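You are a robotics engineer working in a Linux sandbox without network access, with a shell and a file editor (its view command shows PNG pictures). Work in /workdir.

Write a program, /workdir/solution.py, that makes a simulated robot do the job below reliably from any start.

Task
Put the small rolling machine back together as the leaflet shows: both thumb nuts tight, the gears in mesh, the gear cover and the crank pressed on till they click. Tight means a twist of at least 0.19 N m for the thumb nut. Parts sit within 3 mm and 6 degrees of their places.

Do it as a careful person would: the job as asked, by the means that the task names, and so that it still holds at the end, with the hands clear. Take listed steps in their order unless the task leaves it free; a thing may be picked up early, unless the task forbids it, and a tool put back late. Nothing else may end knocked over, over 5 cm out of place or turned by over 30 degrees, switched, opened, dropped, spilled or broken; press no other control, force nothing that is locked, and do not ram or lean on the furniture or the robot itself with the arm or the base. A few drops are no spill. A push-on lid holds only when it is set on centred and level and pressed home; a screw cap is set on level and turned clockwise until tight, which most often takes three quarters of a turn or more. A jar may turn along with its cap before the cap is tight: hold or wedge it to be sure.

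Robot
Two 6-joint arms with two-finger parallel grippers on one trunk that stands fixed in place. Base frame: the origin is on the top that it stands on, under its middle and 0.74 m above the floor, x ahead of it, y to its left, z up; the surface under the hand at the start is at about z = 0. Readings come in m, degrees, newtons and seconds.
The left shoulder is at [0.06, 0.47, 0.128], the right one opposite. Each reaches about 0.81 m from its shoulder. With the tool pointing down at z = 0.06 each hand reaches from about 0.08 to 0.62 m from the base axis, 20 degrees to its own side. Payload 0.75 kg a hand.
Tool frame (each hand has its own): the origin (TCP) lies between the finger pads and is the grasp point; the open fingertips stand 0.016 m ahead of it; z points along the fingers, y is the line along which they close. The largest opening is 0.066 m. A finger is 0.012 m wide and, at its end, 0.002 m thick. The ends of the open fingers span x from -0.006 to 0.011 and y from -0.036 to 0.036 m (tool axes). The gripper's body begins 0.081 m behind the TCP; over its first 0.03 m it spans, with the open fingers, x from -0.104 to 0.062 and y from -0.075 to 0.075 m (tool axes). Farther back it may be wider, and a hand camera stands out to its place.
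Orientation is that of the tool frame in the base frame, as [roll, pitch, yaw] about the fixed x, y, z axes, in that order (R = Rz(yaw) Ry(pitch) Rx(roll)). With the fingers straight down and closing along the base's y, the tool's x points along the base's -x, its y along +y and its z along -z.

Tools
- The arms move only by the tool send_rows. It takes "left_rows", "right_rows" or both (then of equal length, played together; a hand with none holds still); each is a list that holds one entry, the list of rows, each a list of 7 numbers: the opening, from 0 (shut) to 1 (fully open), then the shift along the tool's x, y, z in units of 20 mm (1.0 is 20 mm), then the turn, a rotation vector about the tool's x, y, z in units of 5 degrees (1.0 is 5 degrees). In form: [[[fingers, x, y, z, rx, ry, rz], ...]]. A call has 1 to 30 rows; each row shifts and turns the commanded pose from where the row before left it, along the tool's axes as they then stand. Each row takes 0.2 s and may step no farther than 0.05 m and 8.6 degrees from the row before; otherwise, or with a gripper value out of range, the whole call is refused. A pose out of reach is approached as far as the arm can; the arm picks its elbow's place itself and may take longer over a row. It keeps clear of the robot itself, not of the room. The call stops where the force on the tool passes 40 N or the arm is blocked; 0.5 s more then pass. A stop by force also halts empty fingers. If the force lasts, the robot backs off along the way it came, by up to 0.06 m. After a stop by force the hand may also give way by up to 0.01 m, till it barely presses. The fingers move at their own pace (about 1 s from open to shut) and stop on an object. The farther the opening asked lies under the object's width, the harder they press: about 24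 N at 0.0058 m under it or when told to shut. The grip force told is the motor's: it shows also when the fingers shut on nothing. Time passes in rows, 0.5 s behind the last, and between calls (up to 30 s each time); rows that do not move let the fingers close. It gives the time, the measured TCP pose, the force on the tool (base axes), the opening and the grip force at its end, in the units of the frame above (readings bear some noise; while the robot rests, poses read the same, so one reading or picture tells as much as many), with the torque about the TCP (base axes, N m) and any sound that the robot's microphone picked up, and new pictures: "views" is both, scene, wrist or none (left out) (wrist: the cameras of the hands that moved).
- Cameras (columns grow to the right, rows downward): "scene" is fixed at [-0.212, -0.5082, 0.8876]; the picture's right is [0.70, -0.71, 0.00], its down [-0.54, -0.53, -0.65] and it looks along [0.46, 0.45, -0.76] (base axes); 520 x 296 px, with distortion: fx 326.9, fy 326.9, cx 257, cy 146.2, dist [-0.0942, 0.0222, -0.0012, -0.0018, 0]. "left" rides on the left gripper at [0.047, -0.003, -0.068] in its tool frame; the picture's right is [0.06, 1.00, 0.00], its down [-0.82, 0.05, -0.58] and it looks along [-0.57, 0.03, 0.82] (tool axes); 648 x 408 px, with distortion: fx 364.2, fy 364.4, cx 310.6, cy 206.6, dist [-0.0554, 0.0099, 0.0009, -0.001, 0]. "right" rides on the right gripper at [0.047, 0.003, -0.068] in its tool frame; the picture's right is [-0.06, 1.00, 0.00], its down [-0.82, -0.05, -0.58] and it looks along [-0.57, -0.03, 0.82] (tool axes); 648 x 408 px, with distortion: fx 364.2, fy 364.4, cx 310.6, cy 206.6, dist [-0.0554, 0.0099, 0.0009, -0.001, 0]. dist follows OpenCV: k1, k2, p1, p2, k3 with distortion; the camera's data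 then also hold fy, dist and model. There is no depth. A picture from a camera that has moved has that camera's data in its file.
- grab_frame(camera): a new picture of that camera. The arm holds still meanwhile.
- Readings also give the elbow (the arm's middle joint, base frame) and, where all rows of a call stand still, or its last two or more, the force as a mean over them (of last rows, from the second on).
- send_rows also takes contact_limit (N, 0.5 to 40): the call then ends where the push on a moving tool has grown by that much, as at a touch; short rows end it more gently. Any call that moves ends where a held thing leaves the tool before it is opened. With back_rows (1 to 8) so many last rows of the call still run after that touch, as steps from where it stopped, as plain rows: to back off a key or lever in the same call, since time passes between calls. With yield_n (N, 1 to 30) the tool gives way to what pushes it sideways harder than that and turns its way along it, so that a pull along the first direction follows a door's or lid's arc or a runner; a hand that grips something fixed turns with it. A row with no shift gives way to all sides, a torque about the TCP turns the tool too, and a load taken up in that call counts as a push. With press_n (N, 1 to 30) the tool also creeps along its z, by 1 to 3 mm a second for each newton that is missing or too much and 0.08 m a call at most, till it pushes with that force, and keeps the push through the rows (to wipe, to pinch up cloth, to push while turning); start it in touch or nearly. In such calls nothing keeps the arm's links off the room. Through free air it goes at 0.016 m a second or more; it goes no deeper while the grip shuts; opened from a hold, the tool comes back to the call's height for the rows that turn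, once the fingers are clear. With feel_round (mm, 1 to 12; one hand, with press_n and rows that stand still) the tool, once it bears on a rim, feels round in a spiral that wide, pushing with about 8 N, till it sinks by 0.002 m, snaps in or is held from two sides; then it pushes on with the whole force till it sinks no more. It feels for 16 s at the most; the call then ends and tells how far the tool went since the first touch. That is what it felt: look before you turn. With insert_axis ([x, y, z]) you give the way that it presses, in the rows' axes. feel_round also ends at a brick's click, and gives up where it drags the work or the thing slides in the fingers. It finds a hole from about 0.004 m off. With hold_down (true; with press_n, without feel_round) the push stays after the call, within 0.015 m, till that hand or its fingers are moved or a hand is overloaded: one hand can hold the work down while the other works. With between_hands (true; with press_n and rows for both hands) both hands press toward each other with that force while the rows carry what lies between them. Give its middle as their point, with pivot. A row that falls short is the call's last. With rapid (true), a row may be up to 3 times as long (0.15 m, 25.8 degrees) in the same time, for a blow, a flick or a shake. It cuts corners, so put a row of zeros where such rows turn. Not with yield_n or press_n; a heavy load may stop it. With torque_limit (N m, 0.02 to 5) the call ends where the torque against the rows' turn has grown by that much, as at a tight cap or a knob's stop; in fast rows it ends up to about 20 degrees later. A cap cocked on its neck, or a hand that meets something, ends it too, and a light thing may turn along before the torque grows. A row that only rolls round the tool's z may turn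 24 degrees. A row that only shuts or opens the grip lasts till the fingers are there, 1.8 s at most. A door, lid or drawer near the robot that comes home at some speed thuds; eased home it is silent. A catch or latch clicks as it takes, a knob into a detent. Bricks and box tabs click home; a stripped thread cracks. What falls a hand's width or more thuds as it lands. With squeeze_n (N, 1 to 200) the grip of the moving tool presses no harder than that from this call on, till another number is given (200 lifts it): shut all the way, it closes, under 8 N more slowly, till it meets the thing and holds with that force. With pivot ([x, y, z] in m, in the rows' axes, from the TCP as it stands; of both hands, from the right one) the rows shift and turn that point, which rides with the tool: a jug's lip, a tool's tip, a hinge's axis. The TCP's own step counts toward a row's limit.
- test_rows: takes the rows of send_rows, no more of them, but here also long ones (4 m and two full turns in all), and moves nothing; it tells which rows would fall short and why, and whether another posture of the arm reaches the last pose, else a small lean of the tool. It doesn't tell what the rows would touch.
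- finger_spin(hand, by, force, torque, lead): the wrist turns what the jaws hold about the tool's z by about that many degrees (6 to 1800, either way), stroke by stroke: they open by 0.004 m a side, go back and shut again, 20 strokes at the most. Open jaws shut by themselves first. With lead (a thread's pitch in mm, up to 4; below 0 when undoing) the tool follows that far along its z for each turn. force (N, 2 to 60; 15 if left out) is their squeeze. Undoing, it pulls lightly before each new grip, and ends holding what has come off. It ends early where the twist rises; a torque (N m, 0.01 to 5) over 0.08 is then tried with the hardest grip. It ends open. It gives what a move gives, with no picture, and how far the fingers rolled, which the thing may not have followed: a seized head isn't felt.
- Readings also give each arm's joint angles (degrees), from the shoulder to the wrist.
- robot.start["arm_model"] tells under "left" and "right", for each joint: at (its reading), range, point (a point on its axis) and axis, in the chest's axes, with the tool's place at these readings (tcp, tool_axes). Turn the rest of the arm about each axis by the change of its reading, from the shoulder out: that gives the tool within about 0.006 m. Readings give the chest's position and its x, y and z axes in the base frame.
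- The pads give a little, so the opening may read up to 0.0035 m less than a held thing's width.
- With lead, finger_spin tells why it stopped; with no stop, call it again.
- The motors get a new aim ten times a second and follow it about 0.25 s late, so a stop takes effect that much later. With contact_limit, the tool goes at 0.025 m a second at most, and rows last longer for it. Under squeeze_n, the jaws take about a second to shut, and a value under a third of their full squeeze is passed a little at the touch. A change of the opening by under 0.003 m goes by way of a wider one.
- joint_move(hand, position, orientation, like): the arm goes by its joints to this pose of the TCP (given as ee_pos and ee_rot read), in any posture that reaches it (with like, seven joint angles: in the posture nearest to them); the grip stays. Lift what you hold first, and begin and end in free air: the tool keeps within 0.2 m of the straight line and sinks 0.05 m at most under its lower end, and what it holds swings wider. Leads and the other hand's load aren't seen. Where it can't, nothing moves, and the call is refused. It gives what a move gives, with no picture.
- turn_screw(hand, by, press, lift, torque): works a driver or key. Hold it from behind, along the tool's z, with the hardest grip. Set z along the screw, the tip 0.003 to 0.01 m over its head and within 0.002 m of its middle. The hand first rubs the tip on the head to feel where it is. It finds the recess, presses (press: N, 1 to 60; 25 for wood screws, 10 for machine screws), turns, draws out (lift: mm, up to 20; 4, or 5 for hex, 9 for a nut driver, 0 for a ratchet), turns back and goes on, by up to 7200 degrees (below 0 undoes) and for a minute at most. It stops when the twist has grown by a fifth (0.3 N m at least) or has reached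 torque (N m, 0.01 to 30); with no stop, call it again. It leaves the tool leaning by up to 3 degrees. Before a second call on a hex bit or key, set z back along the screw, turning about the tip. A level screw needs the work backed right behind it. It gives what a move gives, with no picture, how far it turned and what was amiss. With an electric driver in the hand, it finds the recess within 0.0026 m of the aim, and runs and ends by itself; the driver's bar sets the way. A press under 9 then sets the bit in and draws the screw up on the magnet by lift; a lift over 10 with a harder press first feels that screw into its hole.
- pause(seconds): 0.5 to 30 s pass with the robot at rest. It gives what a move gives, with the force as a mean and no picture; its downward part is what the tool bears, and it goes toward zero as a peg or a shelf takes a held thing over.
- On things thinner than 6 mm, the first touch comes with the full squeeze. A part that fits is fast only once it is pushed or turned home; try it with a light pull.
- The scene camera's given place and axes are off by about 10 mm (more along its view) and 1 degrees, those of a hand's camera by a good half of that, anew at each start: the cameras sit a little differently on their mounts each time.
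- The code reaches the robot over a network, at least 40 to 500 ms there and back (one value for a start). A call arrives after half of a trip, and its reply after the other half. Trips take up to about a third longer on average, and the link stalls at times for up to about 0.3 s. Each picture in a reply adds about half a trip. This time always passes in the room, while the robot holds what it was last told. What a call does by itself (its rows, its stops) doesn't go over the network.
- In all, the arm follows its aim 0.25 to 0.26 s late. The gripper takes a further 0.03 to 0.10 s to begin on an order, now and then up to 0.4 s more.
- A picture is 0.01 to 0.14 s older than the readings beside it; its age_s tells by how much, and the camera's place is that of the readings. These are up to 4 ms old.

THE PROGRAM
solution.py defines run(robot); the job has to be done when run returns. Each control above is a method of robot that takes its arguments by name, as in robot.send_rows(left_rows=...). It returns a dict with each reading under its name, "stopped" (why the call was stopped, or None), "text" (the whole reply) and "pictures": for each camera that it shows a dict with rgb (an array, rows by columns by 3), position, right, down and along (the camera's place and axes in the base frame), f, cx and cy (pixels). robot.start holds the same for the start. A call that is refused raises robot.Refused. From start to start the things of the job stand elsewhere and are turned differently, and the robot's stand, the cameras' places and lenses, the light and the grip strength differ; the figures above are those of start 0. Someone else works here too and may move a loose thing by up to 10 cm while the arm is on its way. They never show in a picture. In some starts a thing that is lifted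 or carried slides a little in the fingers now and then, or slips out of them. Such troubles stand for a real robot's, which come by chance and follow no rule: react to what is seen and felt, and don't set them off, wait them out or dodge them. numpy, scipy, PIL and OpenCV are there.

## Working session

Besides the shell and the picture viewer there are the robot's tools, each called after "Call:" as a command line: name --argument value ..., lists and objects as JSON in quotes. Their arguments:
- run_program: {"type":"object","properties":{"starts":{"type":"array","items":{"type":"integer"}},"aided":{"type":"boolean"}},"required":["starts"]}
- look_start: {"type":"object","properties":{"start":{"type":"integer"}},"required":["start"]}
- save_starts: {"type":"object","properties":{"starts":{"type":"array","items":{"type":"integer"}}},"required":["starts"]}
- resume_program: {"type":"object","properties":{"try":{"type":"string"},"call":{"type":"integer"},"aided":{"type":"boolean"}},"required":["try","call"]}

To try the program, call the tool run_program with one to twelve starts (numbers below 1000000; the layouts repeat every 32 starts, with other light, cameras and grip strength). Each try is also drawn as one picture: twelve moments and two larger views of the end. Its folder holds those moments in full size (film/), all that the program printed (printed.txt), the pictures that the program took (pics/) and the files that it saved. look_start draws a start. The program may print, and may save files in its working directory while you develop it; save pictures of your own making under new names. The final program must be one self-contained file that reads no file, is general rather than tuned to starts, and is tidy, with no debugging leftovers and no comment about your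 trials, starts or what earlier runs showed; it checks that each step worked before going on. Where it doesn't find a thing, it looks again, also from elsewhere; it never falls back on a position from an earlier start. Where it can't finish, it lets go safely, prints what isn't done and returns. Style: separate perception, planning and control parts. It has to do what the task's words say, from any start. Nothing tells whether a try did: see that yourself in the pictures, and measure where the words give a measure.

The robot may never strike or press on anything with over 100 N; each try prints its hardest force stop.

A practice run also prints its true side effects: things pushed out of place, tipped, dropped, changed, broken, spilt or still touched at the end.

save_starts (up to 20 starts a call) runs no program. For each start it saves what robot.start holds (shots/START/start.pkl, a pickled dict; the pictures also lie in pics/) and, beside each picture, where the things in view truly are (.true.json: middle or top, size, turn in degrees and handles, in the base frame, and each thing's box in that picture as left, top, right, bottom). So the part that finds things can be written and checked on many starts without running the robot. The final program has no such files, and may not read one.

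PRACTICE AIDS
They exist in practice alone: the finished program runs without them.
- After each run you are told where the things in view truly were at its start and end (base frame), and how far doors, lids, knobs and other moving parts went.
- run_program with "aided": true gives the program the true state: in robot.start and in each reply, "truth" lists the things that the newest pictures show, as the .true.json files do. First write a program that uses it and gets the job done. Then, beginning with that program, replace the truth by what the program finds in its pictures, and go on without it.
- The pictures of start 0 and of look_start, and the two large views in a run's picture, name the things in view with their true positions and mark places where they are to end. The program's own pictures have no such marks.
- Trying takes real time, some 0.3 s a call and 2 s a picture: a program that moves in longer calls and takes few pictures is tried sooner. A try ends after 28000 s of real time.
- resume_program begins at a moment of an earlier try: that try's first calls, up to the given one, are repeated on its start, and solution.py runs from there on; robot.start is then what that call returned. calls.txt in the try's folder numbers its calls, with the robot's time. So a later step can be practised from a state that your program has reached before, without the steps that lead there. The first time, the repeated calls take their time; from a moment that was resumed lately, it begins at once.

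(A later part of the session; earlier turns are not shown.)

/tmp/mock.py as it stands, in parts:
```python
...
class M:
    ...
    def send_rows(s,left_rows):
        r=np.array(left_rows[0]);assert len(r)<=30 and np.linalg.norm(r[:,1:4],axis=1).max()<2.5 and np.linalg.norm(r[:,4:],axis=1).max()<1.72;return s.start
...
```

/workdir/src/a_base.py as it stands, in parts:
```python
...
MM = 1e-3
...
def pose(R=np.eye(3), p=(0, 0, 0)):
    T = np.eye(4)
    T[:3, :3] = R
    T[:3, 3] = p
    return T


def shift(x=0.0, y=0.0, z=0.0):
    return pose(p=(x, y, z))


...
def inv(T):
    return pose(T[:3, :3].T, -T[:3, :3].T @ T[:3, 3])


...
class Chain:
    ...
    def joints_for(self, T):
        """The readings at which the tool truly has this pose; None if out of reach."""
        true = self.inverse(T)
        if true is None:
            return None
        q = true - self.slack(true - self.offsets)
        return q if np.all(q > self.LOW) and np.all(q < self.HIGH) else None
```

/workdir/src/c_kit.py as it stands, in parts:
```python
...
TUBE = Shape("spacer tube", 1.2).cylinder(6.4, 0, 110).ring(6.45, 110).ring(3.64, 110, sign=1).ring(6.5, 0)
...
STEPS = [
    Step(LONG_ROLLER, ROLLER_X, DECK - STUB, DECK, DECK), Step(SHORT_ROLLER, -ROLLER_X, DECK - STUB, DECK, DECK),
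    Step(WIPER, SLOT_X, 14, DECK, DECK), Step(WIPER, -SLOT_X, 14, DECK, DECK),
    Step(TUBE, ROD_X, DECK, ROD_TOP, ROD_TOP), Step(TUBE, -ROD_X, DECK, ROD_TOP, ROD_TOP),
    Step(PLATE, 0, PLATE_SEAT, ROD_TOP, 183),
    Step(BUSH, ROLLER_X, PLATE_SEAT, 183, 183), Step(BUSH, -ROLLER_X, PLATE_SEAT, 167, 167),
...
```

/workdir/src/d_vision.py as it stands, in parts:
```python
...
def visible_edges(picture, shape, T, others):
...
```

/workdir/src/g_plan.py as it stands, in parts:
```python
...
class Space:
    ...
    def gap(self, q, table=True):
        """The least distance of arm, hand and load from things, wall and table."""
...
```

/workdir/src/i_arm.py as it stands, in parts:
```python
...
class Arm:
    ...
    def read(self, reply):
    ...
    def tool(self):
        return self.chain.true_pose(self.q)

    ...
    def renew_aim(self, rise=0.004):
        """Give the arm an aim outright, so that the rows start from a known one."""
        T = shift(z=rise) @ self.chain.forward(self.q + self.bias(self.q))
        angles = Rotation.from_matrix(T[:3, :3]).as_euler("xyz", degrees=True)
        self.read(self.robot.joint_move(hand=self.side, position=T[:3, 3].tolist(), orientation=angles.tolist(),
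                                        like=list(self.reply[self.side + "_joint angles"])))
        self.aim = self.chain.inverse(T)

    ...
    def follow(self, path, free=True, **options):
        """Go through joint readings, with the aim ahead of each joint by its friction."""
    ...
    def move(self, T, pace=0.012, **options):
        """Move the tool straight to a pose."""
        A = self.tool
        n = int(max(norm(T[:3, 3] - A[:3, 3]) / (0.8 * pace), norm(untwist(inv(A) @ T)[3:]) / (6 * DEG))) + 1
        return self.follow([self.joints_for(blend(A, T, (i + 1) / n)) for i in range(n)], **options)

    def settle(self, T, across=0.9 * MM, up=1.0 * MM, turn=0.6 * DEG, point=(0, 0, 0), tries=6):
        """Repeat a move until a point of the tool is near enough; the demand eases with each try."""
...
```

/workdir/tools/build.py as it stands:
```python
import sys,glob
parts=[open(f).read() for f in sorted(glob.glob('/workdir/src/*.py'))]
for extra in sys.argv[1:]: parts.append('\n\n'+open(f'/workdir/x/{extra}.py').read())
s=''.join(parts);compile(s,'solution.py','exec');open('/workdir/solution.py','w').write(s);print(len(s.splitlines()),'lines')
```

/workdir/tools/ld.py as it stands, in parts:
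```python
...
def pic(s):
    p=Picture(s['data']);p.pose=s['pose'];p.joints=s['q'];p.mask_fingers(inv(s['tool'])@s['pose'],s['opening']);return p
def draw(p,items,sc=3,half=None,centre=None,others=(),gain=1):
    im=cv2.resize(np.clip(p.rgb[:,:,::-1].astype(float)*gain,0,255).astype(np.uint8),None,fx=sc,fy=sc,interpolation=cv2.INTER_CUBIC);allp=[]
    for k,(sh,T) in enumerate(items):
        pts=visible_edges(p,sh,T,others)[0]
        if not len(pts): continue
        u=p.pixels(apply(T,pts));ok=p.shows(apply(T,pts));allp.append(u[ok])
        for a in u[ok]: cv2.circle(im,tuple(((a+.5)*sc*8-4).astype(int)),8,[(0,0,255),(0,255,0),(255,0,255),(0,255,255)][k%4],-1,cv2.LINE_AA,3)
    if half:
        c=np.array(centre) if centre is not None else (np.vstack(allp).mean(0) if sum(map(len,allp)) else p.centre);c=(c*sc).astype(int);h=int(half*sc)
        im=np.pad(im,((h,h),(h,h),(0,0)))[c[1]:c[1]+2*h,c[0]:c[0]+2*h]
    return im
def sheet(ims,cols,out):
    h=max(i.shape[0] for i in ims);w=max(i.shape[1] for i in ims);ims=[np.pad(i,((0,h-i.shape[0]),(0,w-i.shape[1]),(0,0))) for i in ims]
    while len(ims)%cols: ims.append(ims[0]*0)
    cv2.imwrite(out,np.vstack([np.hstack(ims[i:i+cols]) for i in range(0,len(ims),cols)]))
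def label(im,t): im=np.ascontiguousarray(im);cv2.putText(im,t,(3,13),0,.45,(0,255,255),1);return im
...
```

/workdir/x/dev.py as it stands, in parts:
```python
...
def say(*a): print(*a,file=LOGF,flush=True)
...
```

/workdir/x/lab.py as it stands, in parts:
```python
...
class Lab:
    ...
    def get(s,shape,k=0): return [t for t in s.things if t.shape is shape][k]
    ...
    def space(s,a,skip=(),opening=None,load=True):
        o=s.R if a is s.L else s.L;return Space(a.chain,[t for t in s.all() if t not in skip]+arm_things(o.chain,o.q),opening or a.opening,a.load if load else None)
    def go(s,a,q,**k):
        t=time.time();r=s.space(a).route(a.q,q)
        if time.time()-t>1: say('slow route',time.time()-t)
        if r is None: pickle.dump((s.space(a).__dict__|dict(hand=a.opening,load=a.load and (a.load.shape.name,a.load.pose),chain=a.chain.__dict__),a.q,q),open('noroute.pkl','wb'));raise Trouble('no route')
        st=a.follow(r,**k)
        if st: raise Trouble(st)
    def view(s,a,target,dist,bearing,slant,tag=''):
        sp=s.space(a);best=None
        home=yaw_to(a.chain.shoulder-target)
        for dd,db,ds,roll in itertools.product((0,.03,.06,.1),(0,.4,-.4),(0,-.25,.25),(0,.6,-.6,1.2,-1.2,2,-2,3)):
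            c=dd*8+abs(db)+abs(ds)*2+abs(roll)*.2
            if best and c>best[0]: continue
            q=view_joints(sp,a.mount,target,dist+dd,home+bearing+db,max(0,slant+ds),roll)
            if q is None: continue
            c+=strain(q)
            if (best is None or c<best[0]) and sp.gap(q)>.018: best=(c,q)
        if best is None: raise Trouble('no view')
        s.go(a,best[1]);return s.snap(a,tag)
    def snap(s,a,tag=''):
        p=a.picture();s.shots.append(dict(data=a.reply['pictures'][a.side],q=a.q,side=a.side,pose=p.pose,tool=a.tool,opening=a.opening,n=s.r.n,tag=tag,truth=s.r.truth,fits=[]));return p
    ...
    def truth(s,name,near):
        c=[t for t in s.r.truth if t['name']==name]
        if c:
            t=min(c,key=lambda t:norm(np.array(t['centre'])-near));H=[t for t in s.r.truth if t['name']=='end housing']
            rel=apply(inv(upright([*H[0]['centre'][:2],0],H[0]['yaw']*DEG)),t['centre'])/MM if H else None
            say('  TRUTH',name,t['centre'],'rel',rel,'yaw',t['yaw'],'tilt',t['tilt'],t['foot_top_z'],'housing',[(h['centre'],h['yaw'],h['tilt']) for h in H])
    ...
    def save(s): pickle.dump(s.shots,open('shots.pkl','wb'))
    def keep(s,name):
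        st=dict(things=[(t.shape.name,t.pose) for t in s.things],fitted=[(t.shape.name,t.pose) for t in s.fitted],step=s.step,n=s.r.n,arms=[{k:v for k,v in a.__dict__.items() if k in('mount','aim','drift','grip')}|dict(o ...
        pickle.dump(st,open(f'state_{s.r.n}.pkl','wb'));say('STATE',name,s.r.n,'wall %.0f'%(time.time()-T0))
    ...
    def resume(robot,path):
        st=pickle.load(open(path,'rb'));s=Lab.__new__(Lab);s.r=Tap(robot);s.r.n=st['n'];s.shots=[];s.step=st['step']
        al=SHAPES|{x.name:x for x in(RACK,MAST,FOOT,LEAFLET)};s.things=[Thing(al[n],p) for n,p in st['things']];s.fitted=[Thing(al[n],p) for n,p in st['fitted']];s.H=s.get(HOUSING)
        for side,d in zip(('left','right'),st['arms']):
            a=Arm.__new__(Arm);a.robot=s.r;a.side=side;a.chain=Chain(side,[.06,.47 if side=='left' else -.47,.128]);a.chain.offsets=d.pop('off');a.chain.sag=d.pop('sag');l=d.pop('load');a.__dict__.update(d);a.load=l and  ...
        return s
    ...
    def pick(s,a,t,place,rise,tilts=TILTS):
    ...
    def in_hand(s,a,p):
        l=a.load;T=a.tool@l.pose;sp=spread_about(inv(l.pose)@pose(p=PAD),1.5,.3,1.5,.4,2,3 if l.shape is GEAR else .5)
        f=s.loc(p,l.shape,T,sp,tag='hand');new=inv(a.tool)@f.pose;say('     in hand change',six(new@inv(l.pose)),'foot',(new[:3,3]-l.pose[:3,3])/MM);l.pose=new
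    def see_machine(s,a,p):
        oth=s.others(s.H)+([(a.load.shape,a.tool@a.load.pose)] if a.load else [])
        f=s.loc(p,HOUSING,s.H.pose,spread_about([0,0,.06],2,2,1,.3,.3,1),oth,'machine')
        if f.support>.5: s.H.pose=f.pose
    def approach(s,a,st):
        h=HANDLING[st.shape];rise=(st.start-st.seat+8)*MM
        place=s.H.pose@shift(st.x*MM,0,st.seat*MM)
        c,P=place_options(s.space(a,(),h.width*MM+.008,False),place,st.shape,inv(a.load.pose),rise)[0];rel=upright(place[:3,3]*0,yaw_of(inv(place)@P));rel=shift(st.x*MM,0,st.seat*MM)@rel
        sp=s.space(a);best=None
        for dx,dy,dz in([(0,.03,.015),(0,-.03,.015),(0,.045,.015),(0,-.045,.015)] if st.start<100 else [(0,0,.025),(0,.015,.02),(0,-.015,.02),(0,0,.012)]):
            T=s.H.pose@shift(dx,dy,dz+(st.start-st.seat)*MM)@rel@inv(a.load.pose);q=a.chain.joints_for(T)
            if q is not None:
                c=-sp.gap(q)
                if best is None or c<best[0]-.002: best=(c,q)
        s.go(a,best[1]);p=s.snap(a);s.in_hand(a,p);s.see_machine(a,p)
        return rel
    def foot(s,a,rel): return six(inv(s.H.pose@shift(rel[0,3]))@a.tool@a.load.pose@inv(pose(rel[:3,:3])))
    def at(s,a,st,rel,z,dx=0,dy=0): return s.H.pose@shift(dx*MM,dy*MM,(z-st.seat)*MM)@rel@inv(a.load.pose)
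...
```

```bash
cd /workdir; cut -c1-200 runs/017_start17/log.txt
```

```text
mount [3.93 3.45 6.67 0.06 0.54 0.1 ]
  loc 0  end housing 0.9 260 [-2.17 -5.69 -0.33 -1.18 -0.03 -2.26] sd [0.06 0.05 0.17 0.03 0.04 0.04]
  loc 1  end housing 0.9 263 [ 0.05  0.5   0.58 -0.46  0.54  0.09] sd [0.06 0.07 0.11 0.04 0.04 0.06]
  loc 2  end housing 0.9 261 [ 0.34  1.01  0.19  0.04 -0.01 -0.07] sd [0.07 0.06 0.13 0.04 0.03 0.05]
  loc 3  end housing 0.88 254 [ 2.22 -0.03  0.67 -0.11 -0.46  0.19] sd [0.07 0.05 0.15 0.04 0.04 0.04]
  loc 4  end housing 0.91 249 [-0.54 -0.07  1.    0.01  0.08  0.  ] sd [0.05 0.06 0.09 0.04 0.03 0.05]
  loc 5  end housing 0.92 243 [ 0.03 -0.09  0.2  -0.04  0.41  0.03] sd [0.05 0.04 0.16 0.03 0.06 0.03]
[ 0.06  0.29 -0.37 -0.72 -0.59  2.45 -0.05 -0.    0.  ] [-0.52  4.13  0.1   0.01 -0.    0.13]
STATE step 0 20 wall 39
  loc 6 far long roller 0.8 181 [-1.46  4.56 -0.05  0.05 -0.09  0.  ] sd [0.07 0.14 0.59 0.09 0.03 0.  ]
grip [ -0.87   0.5  113.   173.87 -46.59   0.  ]
  loc 7 near long roller 0.74 179 [-0.15 -0.79  0.13 -0.16 -0.01  0.01] sd [0.08 0.06 0.3  0.03 0.05 0.2 ]
pick long roller calls 3 err [-0.38 -0.31 -0.25 -0.11  0.02 -0.11] after [-0.48 -0.61 -0.06 -0.01 -0.08 -0.11] open 0.0241 grip 28.8 F [-0.6 -0.5  5.2]
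  loc 8 hand long roller 0.82 124 [-0.63 -0.19 -0.34 -0.17  0.32  0.  ] sd [0.09 0.07 0.1  0.03 0.04 0.5 ]
     in hand change [-0.07 -0.12  0.33 -0.3  -0.19 -0.  ] foot [-0.45  0.48  0.34]
  loc 9 hand long roller 0.9 127 [ 0.17  0.16 -1.92  0.15 -0.02 -0.  ] sd [0.07 0.06 0.1  0.03 0.03 0.5 ]
     in hand change [ 0.18  0.05  1.92  0.14 -0.06  0.  ] foot [ 0.06 -0.22  1.92]
  loc 9 machine end housing 0.97 75 [ 0.39  0.12 -0.93  0.02  0.04 -0.09] sd [0.17 0.1  0.42 0.1  0.24 0.12]
 hover [-1.01  0.84 33.32  0.02  0.01 -0.01]
 settled 6 [-1.04 -0.73 29.51 -0.17  0.13  0.09] [-0.6  0.6 -2.4]
 peck 0 [ 0.02  0.49 20.6   0.05  0.14 -0.03] [ 0.8  0.1 -0.3]
 near [ 0.03  0.49 20.1   0.05  0.13 -0.03] [ 0.4  0.  -0.5]
 seat [ 2.35  2.01 16.02  0.46 -0.44 -0.05] [ 0.6  1.  10.9]
  TRUTH long roller [0.249, 0.128, 0.099] rel [13.04  0.14 99.  ] yaw 144.0 tilt 0 [0.015, 0.183] housing [([0.25, 0.141, 0.078], -95.0, 0)]
STATE step 1 47 wall 86
  loc 11 far short roller 0.75 165 [-0.79  4.28  0.76  0.06 -0.11  0.  ] sd [0.08 0.16 0.52 0.1  0.04 0.  ]
grip [   0.26    0.97  113.    109.58 -142.8    -0.  ]
  loc 12 near short roller 0.85 162 [ 0.09 -0.2   0.04 -0.05 -0.04  0.  ] sd [0.06 0.1  0.28 0.06 0.03 0.2 ]
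pick short roller calls 4 err [-0.4   0.04 -0.1   0.03  0.11  0.27] after [-0.16 -0.4   0.01  0.13  0.12  0.27] open 0.0241 grip 29.3 F [ 2.1 -0.6  2.4]
  loc 13 hand short roller 0.8 128 [-0.73  0.58  0.51  0.7   0.31  0.  ] sd [0.05 0.07 0.05 0.04 0.03 0.5 ]
     in hand change [ 0.81 -0.09 -0.51 -0.48 -0.6  -0.  ] foot [-0.37  0.86 -0.51]
  loc 14 hand short roller 0.79 128 [-0.08  0.04 -0.04 -0.    0.04 -0.  ] sd [0.06 0.06 0.05 0.04 0.03 0.5 ]
     in hand change [-0.04  0.02  0.04 -0.03  0.01  0.  ] foot [-0.02  0.09  0.04]
  loc 14 machine end housing 0.89 63 [-0.21  0.08  1.88  0.19  0.12  0.22] sd [0.15 0.08 0.14 0.09 0.27 0.14]
 hover [ 0.12  0.43 33.74 -0.07  0.14 -0.03]
 settled 1 [-0.41 -0.14 30.24 -0.07  0.14 -0.04] [-0.5  1.4 -3. ]
 peck 0 [ 0.72  0.52 21.43  0.11 -0.17 -0.07] [0.3 0.8 0.3]
 near [ 0.63  0.41 20.63  0.11 -0.17 -0.07] [-0.1  0.3 -0.8]
 seat [ 1.32  0.9  14.72  0.11 -0.27 -0.08] [-1.1  1.4 10. ]
  TRUTH short roller [0.252, 0.153, 0.091] rel [-12.13   0.95  91.  ] yaw -169.0 tilt 0 [0.015, 0.167] housing [([0.25, 0.141, 0.078], -95.0, 0)]
STATE step 2 70 wall 122
  loc 16 far blue wiper 0.61 131 [-2.83  5.66  0.38  2.22  0.25  3.7 ] sd [0.07 0.36 1.45 0.17 0.05 0.24]
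grip [  1.   0. 112.   0. 180.   0.]
  loc 17 near blue wiper 0.55 100 [ 2.47 -3.57 -1.74 -1.15 -0.34 -0.26] sd [0.15 0.14 0.48 0.11 0.08 0.28]
pick blue wiper calls 3 err [-0.11  0.32 -0.51 -0.07  0.23 -0.27] after [ 0.01  0.5  -0.31 -0.17  0.22 -0.37] open 0.0189 grip 29.3 F [0.7 0.2 3.9]
  loc 18 hand blue wiper 0.79 75 [-1.18 -1.96  0.55 -1.03  0.54 -0.41] sd [0.09 0.07 0.28 0.07 0.1  0.4 ]
     in hand change [ 0.11  0.04 -0.51  1.03  0.54  0.41] foot [ 1.18 -1.96 -0.54]
  loc 19 hand blue wiper 1.0 75 [-0.01  0.37 -0.17  0.18 -0.04 -1.38] sd [0.07 0.08 0.24 0.08 0.07 0.27]
     in hand change [ 0.09 -0.02  0.17 -0.18 -0.06  1.38] foot [0.01 0.37 0.18]
  loc 19 machine end housing 0.83 85 [-0.38 -0.54 -0.59 -0.27 -0.13  0.1 ] sd [0.09 0.18 0.33 0.08 0.05 0.23]
 hover [ 0.38  0.75 33.48 -0.21  0.03  0.2 ]
 settled 6 [ 1.4  -1.45 29.6  -0.12 -0.27 -0.11] [-0.1  0.5 -0.4]
 peck 0 [ 0.3   0.25 21.6   0.08 -0.27 -0.23] [ 0.3 -0.8  1.4]
 near [ 0.21  0.54 19.31  0.18 -0.28 -0.14] [0.2 0.3 1.4]
 seat [-0.25  0.58 12.01  0.27 -0.38  0.14] [0.1 1.1 4.9]
  TRUTH blue wiper [0.248, 0.109, 0.074] rel [32.05  0.8  74.  ] yaw 85.0 tilt 0 [0.014, 0.134] housing [([0.25, 0.141, 0.078], -95.0, 0)]
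STATE step 3 97 wall 174
  loc 21 far blue wiper 0.88 129 [-0.89  1.2   1.07 -0.26 -0.03  2.81] sd [0.15 0.5  1.03 0.26 0.08 0.27]
grip [  1.   0. 112.   0. 180.   0.]
  loc 22 near blue wiper 0.77 100 [ 0.97 -0.72 -1.31  0.17 -0.18 -0.16] sd [0.19 0.08 0.27 0.05 0.11 0.25]
pick blue wiper calls 3 err [-0.49  0.06 -0.02 -0.34  0.02 -0.06] after [-1.21 -0.06  1.2  -0.14 -0.07 -0.05] open 0.0189 grip 29.2 F [-0.1  0.2  4.3]
  loc 23 hand blue wiper 0.85 75 [-1.09 -0.01 -0.92  0.06  0.86 -0.61] sd [0.07 0.08 0.24 0.08 0.08 0.31]
     in hand change [-0.57 -0.17  0.97 -0.06  0.86  0.61] foot [ 1.09 -0.01  0.92]
  loc 24 hand blue wiper 0.86 74 [ 0.1   0.01  0.01  0.02 -0.07 -0.17] sd [0.07 0.08 0.25 0.08 0.08 0.29]
     in hand change [ 0.04 -0.04 -0.01 -0.02 -0.07  0.17] foot [-0.1   0.01 -0.01]
  loc 24 machine end housing 0.84 62 [ 0.38  0.55 -0.48  0.01 -0.09 -0.15] sd [0.1  0.18 0.35 0.11 0.04 0.28]
 hover [ 0.67  1.18 35.15  0.18  0.03  0.11]
 settled 1 [ 0.17 -0.02 28.84  0.17 -0.18  0.19] [ 1.9 -2.   0. ]
 peck 0 [ 0.64  0.71 23.74  0.27 -0.18 -0.02] [0.  0.5 6.4]
 settled 3 [ 0.41  0.58 29.14  0.08  0.13 -0.  ] [-1.7  1.9  0.1]
 peck 1 [ 2.06  1.95 24.65  0.46 -0.48 -0.02] [-0.9 -0.9 12.3]
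 settled 1 [-0.68 -0.3  29.13 -0.12  0.14 -0.01] [-0.7  0.2 -1.2]
 peck 2 [ 1.31  0.6  20.72  0.07 -0.07 -0.03] [0.2 0.1 1. ]
 near [ 1.83  0.59 19.12  0.17 -0.28 -0.03] [ 1.2 -0.1  0.6]
 seat [ 2.43  1.09 12.61  0.26 -0.38  0.06] [-1.   0.4  9.3]
  TRUTH blue wiper [0.253, 0.172, 0.074] rel [-31.14   0.29  74.  ] yaw -95.0 tilt 0 [0.014, 0.134] housing [([0.25, 0.141, 0.078], -95.0, 0)]
STATE step 4 127 wall 228
  loc 26 far spacer tube 0.91 124 [-2.85  1.74 -0.61 -0.1   0.11  0.  ] sd [0.08 0.14 0.54 0.09 0.05 0.  ]
grip [   0.26    0.97  102.    109.58 -142.8    -0.  ]
  loc 27 near spacer tube 0.91 124 [ 0.15 -0.14  0.75  0.11 -0.05 -0.01] sd [0.06 0.09 0.28 0.06 0.04 0.2 ]
pick spacer tube calls 3 err [0.33 0.18 0.1  0.04 0.23 0.46] after [0.18 0.58 0.5  0.04 0.23 0.36] open 0.0115 grip 28.7 F [ 1.2 -0.6  5.8]
  loc 28 hand spacer tube 0.91 88 [ 0.19 -0.04 -0.2  -0.09 -0.04 -0.  ] sd [0.05 0.08 0.23 0.08 0.04 0.5 ]
     in hand change [-0.14 -0.09  0.2   0.06  0.07  0.  ] foot [-0.01 -0.19  0.2 ]
  loc 29 hand spacer tube 0.95 88 [ 0.03  0.08  0.14  0.07 -0.08  0.  ] sd [0.05 0.09 0.21 0.08 0.04 0.5 ]
     in hand change [ 0.07  0.1  -0.14  0.06 -0.09 -0.  ] foot [-0.09 -0.   -0.14]
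  loc 29 machine end housing 0.85 91 [-1.78 -0.89 -0.89 -0.03 -0.05 -0.07] sd [0.24 0.09 0.56 0.08 0.28 0.14]
 hover [  1.86   0.07 163.97  -0.14  -0.02  -0.  ]
 settled 1 [  0.38   0.28 159.28  -0.03   0.08  -0.02] [ 1.3 -3.8  2.1]
 peck 0 [  0.44   0.32 149.92   0.16  -0.23  -0.05] [ 2.2 -4.3  2.5]
 near [ 2.37  0.64 33.12  0.33 -0.75  0.07] [ 1.2 -2.3  2. ]
 seat [ 2.46  0.8  26.63  0.42 -0.86  0.16] [ 0.  -0.2  9.8]
  TRUTH spacer tube [0.245, 0.087, 0.081] rel [54.23 -0.27 81.  ] yaw 12.0 tilt 0 [0.026, 0.136] housing [([0.25, 0.141, 0.078], -95.0, 0)]
STATE step 5 149 wall 280
  loc 31 far spacer tube 0.91 124 [-1.6   0.73 -0.01 -0.13  0.06 -0.  ] sd [0.1  0.14 0.53 0.09 0.06 0.  ]
grip [   0.5     0.87  102.     90.   -155.88   -0.  ]
  loc 32 near spacer tube 0.88 124 [ 0.09 -0.02  0.14  0.12 -0.03 -0.01] sd [0.07 0.08 0.29 0.06 0.05 0.2 ]
pick spacer tube calls 3 err [-0.77  0.2  -0.77  0.02 -0.28 -0.03] after [-0.49  0.23 -0.46  0.02 -0.18 -0.23] open 0.0118 grip 29.5 F [-0.2 -0.5  4.3]
  loc 33 hand spacer tube 0.92 91 [ 0.39  0.16 -0.01  0.07 -0.15  0.  ] sd [0.06 0.07 0.21 0.06 0.05 0.5 ]
     in hand change [-0.09 -0.08  0.    0.1  -0.14 -0.  ] foot [-0.34 -0.26  0.01]
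  loc 34 hand spacer tube 0.63 91 [ 0.03 -0.02  0.11  0.02 -0.05 -0.  ] sd [0.08 0.08 0.23 0.07 0.05 0.5 ]
     in hand change [ 0.08  0.03 -0.11  0.04 -0.04  0.  ] foot [ 0.   -0.04 -0.11]
  loc 34 machine end housing 0.92 100 [-1.28  0.86 -0.08 -0.12 -0.03 -0.09] sd [0.69 0.07 0.5  0.06 0.24 0.11]
 hover [  0.63   0.03 164.63   0.06  -0.08  -0.08]
 settled 0 [  0.34   0.11 159.74   0.16  -0.08   0.01] [ 1.4 -2.   0.9]
 peck 0 [  0.78   0.79 157.29   0.73  -0.71   0.09] [ 0.4  0.5 11.9]
 settled 0 [ -0.41  -0.2  158.33  -0.13   0.33   0.11] [-2.3  1.6 -2.5]
 peck 1 [  0.71   0.82 157.41   0.93  -0.81  -0.11] [ 1.3 -0.4  7.5]
 settled 1 [ -0.26  -0.58 159.54   0.07   0.12   0.11] [-0.8  1.6 -2.1]
 peck 2 [  1.19   0.78 157.2    0.83  -0.81   0.09] [ 0.1 -0.2 13. ]
 settled 0 [ -0.13  -0.23 158.03  -0.03   0.13   0.01] [-2.3  2.6 -1.9]
 peck 3 [  0.94   0.2  157.29   0.73  -0.71  -0.01] [0.1 0.1 7.5]
 settled 2 [  0.5   -0.44 159.63   0.06   0.02  -0.09] [-0.4  0.9 -0.2]
 peck 4 [  1.93   0.57 157.18   0.62  -0.9   -0.01] [ 0.6 -1.   7.4]
 settled 0 [ -0.42  -0.36 159.34   0.16  -0.08   0.11] [-2.1  2.5 -2.3]
 peck 5 [  2.07   1.56 157.29   0.72  -0.91   0.09] [ 0.   0.6 12.5]
```

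```bash
cd /workdir; cat > tools/fits.py <<'E'
# fits.py run out cols scale half idx...
exec(open('/workdir/tools/ld.py').read())
SH={v.name:v for v in list(globals().values()) if isinstance(v,Shape)}
S=pickle.load(open(sys.argv[1]+'/shots.pkl','rb'));ims=[]
for i in map(int,sys.argv[6:]):
    s=S[i];p=pic(s);half=int(sys.argv[5]);sc=float(sys.argv[4])
    im=draw(p,[(SH[n],T) for n,g,T,sp,o in s['fits']],sc,half or None,gain=1.3,others=[])
    ims.append(label(im,f"{i} {s['tag']}"))
sheet(ims,int(sys.argv[3]),sys.argv[2])
E
python tools/fits.py runs/017_start17 v/a.png 3 1.8 140 9 14 19 24 29 34
```

```text
(no output)
```

View /workdir/v/a.png

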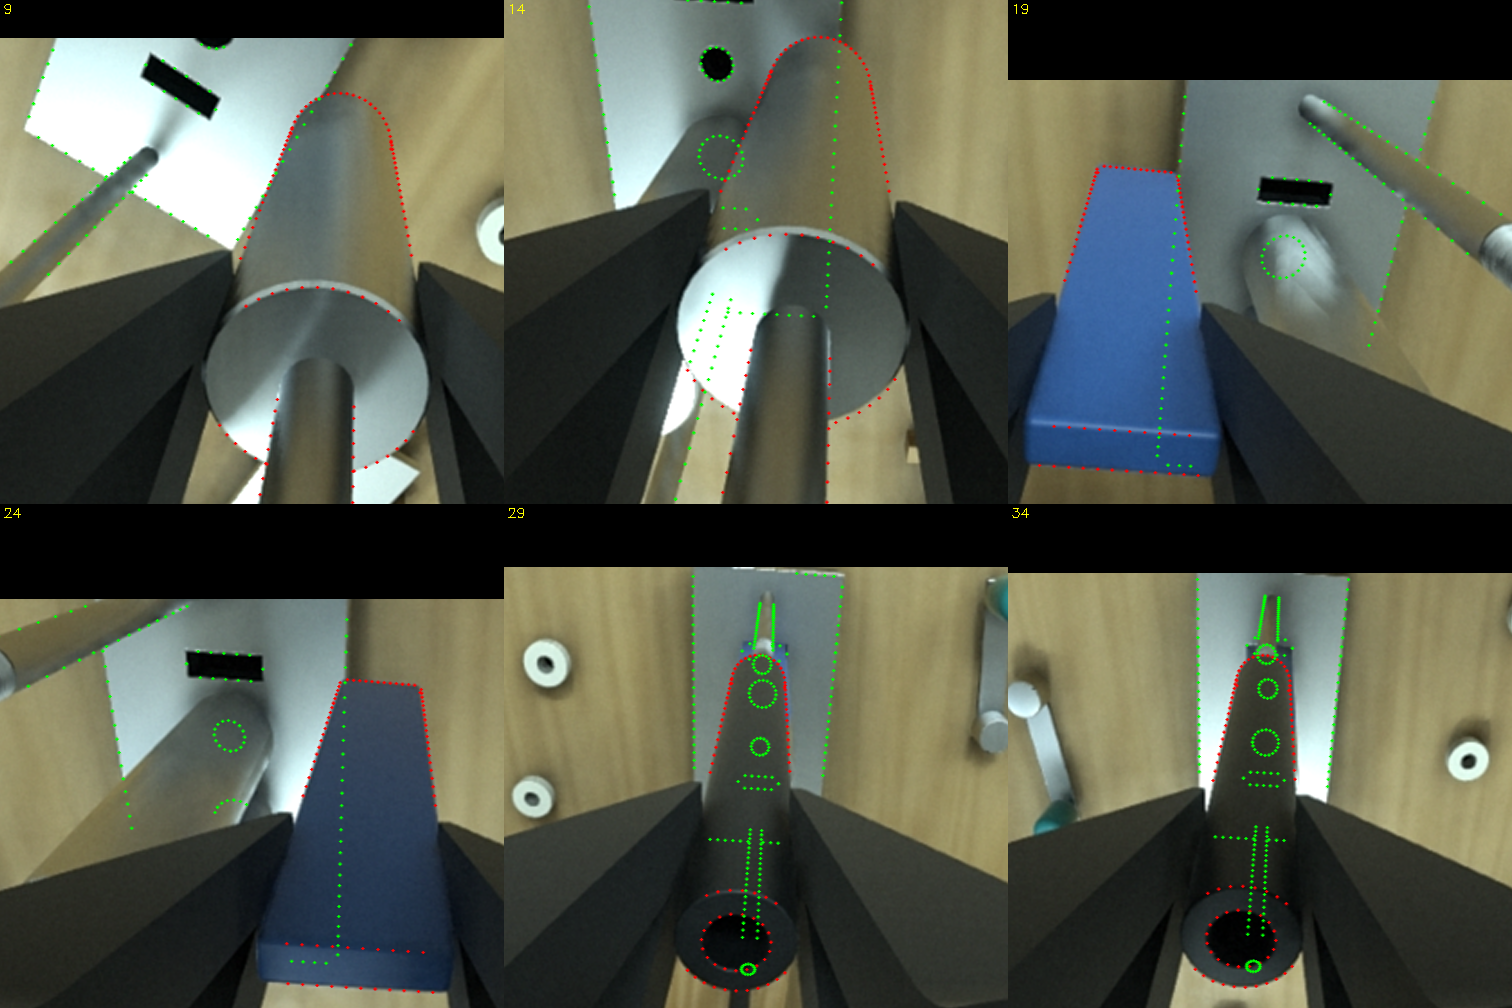

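```bash
cd /workdir; sed -i 's/im=draw(p,\[(SH\[n\],T) for n,g,T,sp,o in s\[.fits.\]\],sc,half or None,gain=1.3,others=\[\])/im=draw(p,[(SH[n],T,[(SH[a],b) for a,b in o]) for n,g,T,sp,o in s["fits"]],sc,half or None,gain=1.3)/' tools/fits.py; python - <<'E'
s=open('tools/ld.py').read()
s=s.replace("for k,(sh,T) in enumerate(items):\n        pts=visible_edges(p,sh,T,others)[0]","for k,(sh,T,*o) in enumerate(items):\n        pts=visible_edges(p,sh,T,o[0] if o else others)[0]")
open('tools/ld.py','w').write(s)
s=open('x/lab.py').read()
a=s.index("        sp=s.space(a);best=None\n        for dx,dy,dz");b=s.index("        return rel\n")
s=s[:a]+'''        sp=s.space(a);best=None;side=h.width*MM/2+.014
        T=s.H.pose@shift(0,0,(st.start-st.seat+10)*MM)@rel@inv(a.load.pose)
        for d in ([s.H.pose[:3,1]*k for k in(.03,-.03)] if st.start<100 else [T[:3,1]*k for k in(side,-side)] if st.shape is TUBE else [Z*.008]):
            q=a.chain.joints_for(pose(p=d)@T)
            if q is not None:
                c=-sp.gap(q)
                if best is None or c<best[0]-.002: best=(c,q)
        s.go(a,best[1]);p=s.snap(a);s.in_hand(a,p);s.see_machine(a,p)
'''+s[b:]
open('x/lab.py','w').write(s)
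E
cat > x/e4.py <<'E'
def run(robot):
    s=Lab.resume(robot,'/workdir/runs/017_start17/state_149.pkl');L=a=s.L
    try:
        st=STEPS[s.step]
        s.pick(L,s.get(st.shape),s.H.pose@shift(st.x*MM,0,st.seat*MM),(st.start-st.seat+8)*MM)
        rel=s.approach(L,st);s.keep('held');pt=a.load.pose[:3,3]
        for mode,dx,dy in(('peck',0,0),('peck',0,0),('peck',.8,0),('peck',-.8,0),('peck',0,.8),('peck',0,-.8),('wig',2,0),('wig',0,2),('wig',-2,0),('feel',2,0),('feel',0,-2.5)):
            a.move(s.at(a,st,rel,st.mouth+8));T=s.at(a,st,rel,st.mouth+3.5,dx,dy);a.move(T);a.settle(T,.6*MM,1.2*MM,point=pt);say(mode,dx,dy,'settled',s.foot(a,rel),a.force)
            a.move(s.at(a,st,rel,st.mouth-(2.5 if mode!='feel' else 0),dx,dy),pace=.002,free=False);f=s.foot(a,rel);say('   touch',f,a.force)
            if mode=='peck':
                a.move(s.at(a,st,rel,st.mouth-5,dx,dy),pace=.002,free=False);f=s.foot(a,rel);say('   deeper',f,a.force)
            if mode=='wig':
                a.follow([a.joints_for(s.at(a,st,rel,st.mouth-3.5,dx+r*np.cos(k),dy+r*np.sin(k))) for k,r in zip(np.arange(26)*np.pi/4,np.r_[np.linspace(1,3.5,25),0])],free=False);say('   wig',s.foot(a,rel),a.force)
            if mode=='feel':
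                a.read(s.r.send_rows(left_rows=[[[0,0,0,0,0,0,0]]*3],press_n=5,feel_round=4));say('   feel',s.foot(a,rel),a.force,a.reply['clock'])
                s.truth(st.shape.name,a.tool[:3,3]);a.aim=a.q
                a.move(s.at(a,st,rel,st.mouth+10),free=False);a.renew_aim()
            if mode!='peck' or dy<0:
                a.move(s.at(a,st,rel,st.mouth+10));a.move(s.at(a,st,rel,st.mouth+10)@shift(y=-.02));p=s.snap(a);s.in_hand(a,p);s.see_machine(a,p);s.truth(st.shape.name,a.tool[:3,3])
    finally: s.save();print(time.time()-T0)
E
python tools/build.py dev lab e4
```

```text
1210 lines
```

Call:
resume_program --try "017_start17" --call 149 --aided true

```text
start 17: the program ran to its end; ended at 426 s after 106 calls; force stops 0; side effects: roller tube1 is still touched; picture: runs/018_start17/film.png
truly, at the start (base frame, m): end housing middle [0.25, 0.141, 0.078], turned -95.0 degrees; long roller middle [0.36, 0.412, 0.093], turned -99.0 degrees; short roller middle [0.351, 0.353, 0.085], turned -99.0 degrees; side plate middle [0.344, -0.045, 0.015], turned -96.0 degrees; blue wiper middle [0.291, 0.422, 0.066], turned -99.0 degrees; spacer tube middle [0.342, 0.293, 0.075], turned -99.0 degrees; nylon bush middle [0.355, 0.114, 0.007], turned 180.0 degrees; brass gear middle [0.43, 0.116, 0.005], turned -71.0 degrees; blue wiper middle [0.282, 0.363, 0.066], turned -99.0 degrees; spacer tube middle [0.273, 0.304, 0.075], turned -99.0 degrees; nylon bush middle [0.377, 0.184, 0.007], turned 162.0 degrees; brass gear middle [0.34, -0.15, 0.005], turned 96.0 degrees; thumb nut middle [0.073, 0.179, 0.009], turned 47.0 degrees; thumb nut middle [0.212, -0.076, 0.009], turned 35.0 degrees; gear cover middle [0.091, -0.154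, 0.013], turned 176.0 degrees; crank middle [0.132, 0.122, 0.018], turned -87.0 degrees
truly, at the end (base frame, m): end housing middle [0.25, 0.141, 0.078], turned -95.0 degrees; long roller middle [0.249, 0.128, 0.099], turned 142.0 degrees; short roller middle [0.252, 0.153, 0.091], turned -169.0 degrees; side plate middle [0.344, -0.045, 0.015], turned -96.0 degrees; blue wiper middle [0.248, 0.109, 0.074], turned 85.0 degrees; spacer tube middle [0.245, 0.087, 0.081], turned 12.0 degrees; nylon bush middle [0.355, 0.114, 0.007], turned 180.0 degrees; brass gear middle [0.43, 0.116, 0.005], turned -71.0 degrees; blue wiper middle [0.253, 0.172, 0.074], turned -95.0 degrees; spacer tube middle [0.236, 0.198, 0.222], turned -164.0 degrees; nylon bush middle [0.377, 0.184, 0.007], turned 162.0 degrees; brass gear middle [0.34, -0.15, 0.005], turned 96.0 degrees; thumb nut middle [0.073, 0.179, 0.009], turned 47.0 degrees; thumb nut middle [0.212, -0.076, 0.009], turned 35.0 degrees; gear cover middle [0.091, -0.154, 0.013], turned 176.0 degrees; crank middle [0.132, 0.122, 0.018], turned -87.0 degrees
255.09933018684387
```

```bash
cd /workdir; cut -c1-330 runs/018_start17/log.txt | sed 's/ sd \[.*//' | tail -n +7
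```

```text
  loc 3 hand spacer tube 0.87 91 [ 0.15  0.06 -0.96 -0.37  0.12 -0.  ]
     in hand change [-0.81  0.04  0.97  0.08  0.38  0.  ] foot [-0.13 -0.1   0.96]
  loc 3 machine end housing 0.83 109 [1.98 0.99 0.65 0.24 0.23 0.02]
STATE held 162 wall 142
peck 0 0 settled [ -0.07   0.58 159.73   0.17   0.     0.1 ] [0.3 1.  0. ]
   touch [ -0.07   0.12 152.22  -0.03   0.01   0.09] [ 1.1 -0.5  1.2]
   deeper [  0.34   0.15 150.72  -0.03   0.01   0.08] [ 2.  -1.4  1.2]
peck 0 0 settled [ -0.26  -0.2  158.72  -0.03   0.01   0.1 ] [-0.5  0.3 -1.1]
   touch [  0.81   0.73 155.03   0.17  -0.1    0.09] [ 0.6 -2.1  1.9]
   deeper [  0.33   0.53 152.33   0.07   0.01   0.09] [ 1.2 -0.3  0.6]
peck 0.8 0 settled [  0.27   0.05 159.71  -0.13  -0.08   0.2 ] [-0.4 -0.5 -1.2]
   touch [  0.54   0.95 154.13   0.18   0.1   -0.01] [ 1.  -1.2  2.1]
   deeper [  0.37   0.67 151.22   0.08   0.21  -0.02] [ 1.6 -0.6  1.6]
peck -0.8 0 settled [ -0.66  -0.33 160.22  -0.03   0.01   0.01] [0.4 0.  0.8]
   touch [ -1.21  -0.13 153.82  -0.02   0.21   0.09] [ 2.2 -2.3  0.8]
   deeper [ -0.93  -0.04 152.42  -0.02   0.11   0.19] [ 1.2 -2.7  0.9]
peck 0 0.8 settled [  0.26   1.03 159.92   0.07   0.01   0.2 ] [-0.1 -2.1  1.2]
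   touch [ -0.8    1.09 153.82   0.08   0.21  -0.11] [ 0.8 -1.6  1.2]
   deeper [ -0.28   0.75 150.52  -0.02   0.22  -0.12] [ 0.  -0.7  1.5]
peck 0 -0.8 settled [ -0.17  -0.77 159.22  -0.02   0.11   0.  ] [-1.2  0.8 -1.4]
   touch [  0.76   0.16 155.43   0.07   0.01  -0.01] [ 1.8 -1.9  1.7]
   deeper [  0.08   0.13 153.93   0.08   0.11  -0.01] [ 0.5 -0.4  2.7]
  loc 4 hand spacer tube 0.79 91 [-0.03  0.49  1.28  0.83 -0.31  0.  ]
     in hand change [ 1.17  0.01 -1.28 -0.15 -0.88  0.  ] foot [-0.41  0.27 -1.28]
  loc 4 machine end housing 0.83 97 [-0.26 -0.24 -0.19 -0.37  0.07 -0.05]
  TRUTH spacer tube [0.234, 0.196, 0.222] rel [-53.4  -20.73 222.  ] yaw -154.0 tilt 1 [0.167, 0.277] housing [([0.25, 0.141, 0.078], -95.0, 0)]
wig 2 0 settled [  2.15   0.62 159.79   0.04   0.08   0.08] [ 0.4 -0.7  1.6]
   touch [  1.91   0.18 155.41   0.32  -0.24   0.06] [ 1.4 -0.5  4.4]
   wig [  3.38  -0.38 151.68  -0.08  -0.21  -0.15] [ 0.9 -3.   1. ]
  loc 5 hand spacer tube 0.87 92 [-1.04 -2.24  0.11 -1.38  0.66 -0.01]
     in hand change [-0.24 -0.   -0.04  0.12  1.52  0.  ] foot [ 2.46 -0.22 -0.08]
  loc 5 machine end housing 0.85 95 [ 0.27  0.2  -0.24 -0.06 -0.06 -0.03]
  TRUTH spacer tube [0.236, 0.195, 0.221] rel [-52.57 -18.65 221.  ] yaw -156.0 tilt 2 [0.165, 0.276] housing [([0.25, 0.141, 0.078], -95.0, 0)]
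wig 0 2 settled [  0.59   1.75 159.34  -0.11  -0.12  -0.03] [ 0.6 -0.7 -0.3]
   touch [  1.47   1.88 157.06   0.18  -0.53  -0.04] [ 1.3 -2.3  3.6]
   wig [  2.6    3.16 157.02   0.87  -0.76  -0.23] [ 1.3 -2.8  5.6]
  loc 6 hand spacer tube 0.8 93 [-1.01 -3.03 -0.91 -2.43  0.95  0.  ]
     in hand change [-1.42  0.06  1.09  0.4   2.58 -0.01] foot [ 3.14 -0.64  0.86]
  loc 6 machine end housing 0.78 96 [ 0.02 -0.18  0.21 -0.03 -0.    0.03]
  TRUTH spacer tube [0.237, 0.197, 0.221] rel [-54.65 -17.83 221.  ] yaw -159.0 tilt 2 [0.166, 0.277] housing [([0.25, 0.141, 0.078], -95.0, 0)]
wig -2 0 settled [ -1.57   0.26 160.4    0.01  -0.05   0.12] [ 1.5 -1.5  1.6]
   touch [ -0.96  -0.56 154.11   0.1   -0.44  -0.2 ] [ 1.5 -1.8  2.2]
   wig [ -3.99  -0.8  152.28  -0.17   0.17  -0.21] [ 1.8 -2.9  0.9]
  loc 7 hand spacer tube 0.84 90 [ 1.6   3.7   0.05  2.33 -0.99 -0.02]
     in hand change [ 0.49 -0.07  0.04 -0.3  -2.51  0.03] foot [-4.    0.47  0.2 ]
  loc 7 machine end housing 0.81 93 [ 0.08 -0.17  0.02 -0.    0.01 -0.02]
  TRUTH spacer tube [0.236, 0.195, 0.222] rel [-52.57 -18.65 222.  ] yaw -162.0 tilt 3 [0.167, 0.278] housing [([0.25, 0.141, 0.078], -95.0, 0)]
feel 2 0 settled [  2.64  -0.08 159.46  -0.18  -0.17   0.14] [ 1.5 -3.1  1.3]
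   touch [  1.61   0.12 155.66  -0.16   0.13   0.14] [ 2.2 -2.7  1.1]
   feel [ 1.44 -0.35 80.9   0.51 -0.4  -0.04] [1.5 1.2 1.1] 390.7
  TRUTH spacer tube [0.255, 0.194, 0.136] rel [-53.23   0.36 136.  ] yaw -163.0 tilt 0 [0.081, 0.191] housing [([0.25, 0.141, 0.078], -95.0, 0)]
  loc 8 hand spacer tube 0.87 91 [-1.25 -2.57 -0.1  -1.66  0.81  0.  ]
     in hand change [-0.45  0.02  0.16  0.12  1.84 -0.  ] foot [ 2.85 -0.2   0.05]
  loc 8 machine end housing 0.79 93 [ 0.02  0.05 -0.23 -0.03 -0.03 -0.1 ]
  TRUTH spacer tube [0.236, 0.198, 0.222] rel [-55.56 -18.91 222.  ] yaw -164.0 tilt 2 [0.167, 0.278] housing [([0.25, 0.141, 0.078], -95.0, 0)]
feel 0 -2.5 settled [  0.45  -2.75 159.    -0.14   0.01   0.01] [ 0.9  0.1 -0.6]
   touch [ -0.35  -1.82 156.52   0.06   0.1    0.11] [ 2.3 -2.1  1.3]
   feel [ 1.27 -0.05 81.39  1.04 -0.35  0.17] [1.4 1.4 0.6] 418.9
  TRUTH spacer tube [0.254, 0.194, 0.137] rel [-53.15  -0.63 137.  ] yaw -164.0 tilt 1 [0.082, 0.192] housing [([0.25, 0.141, 0.078], -95.0, 0)]
  loc 9 hand spacer tube 0.86 93 [-1.81 -2.15  0.18 -1.31  1.11 -0.  ]
     in hand change [-0.27 -0.06 -0.13 -0.31  1.69  0.02] foot [ 2.75  0.49 -0.31]
  loc 9 machine end housing 0.76 92 [ 0.11  0.08  0.33  0.05 -0.01  0.14]
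  TRUTH spacer tube [0.236, 0.198, 0.222] rel [-55.56 -18.91 222.  ] yaw -164.0 tilt 1 [0.167, 0.277] housing [([0.25, 0.141, 0.078], -95.0, 0)]
```

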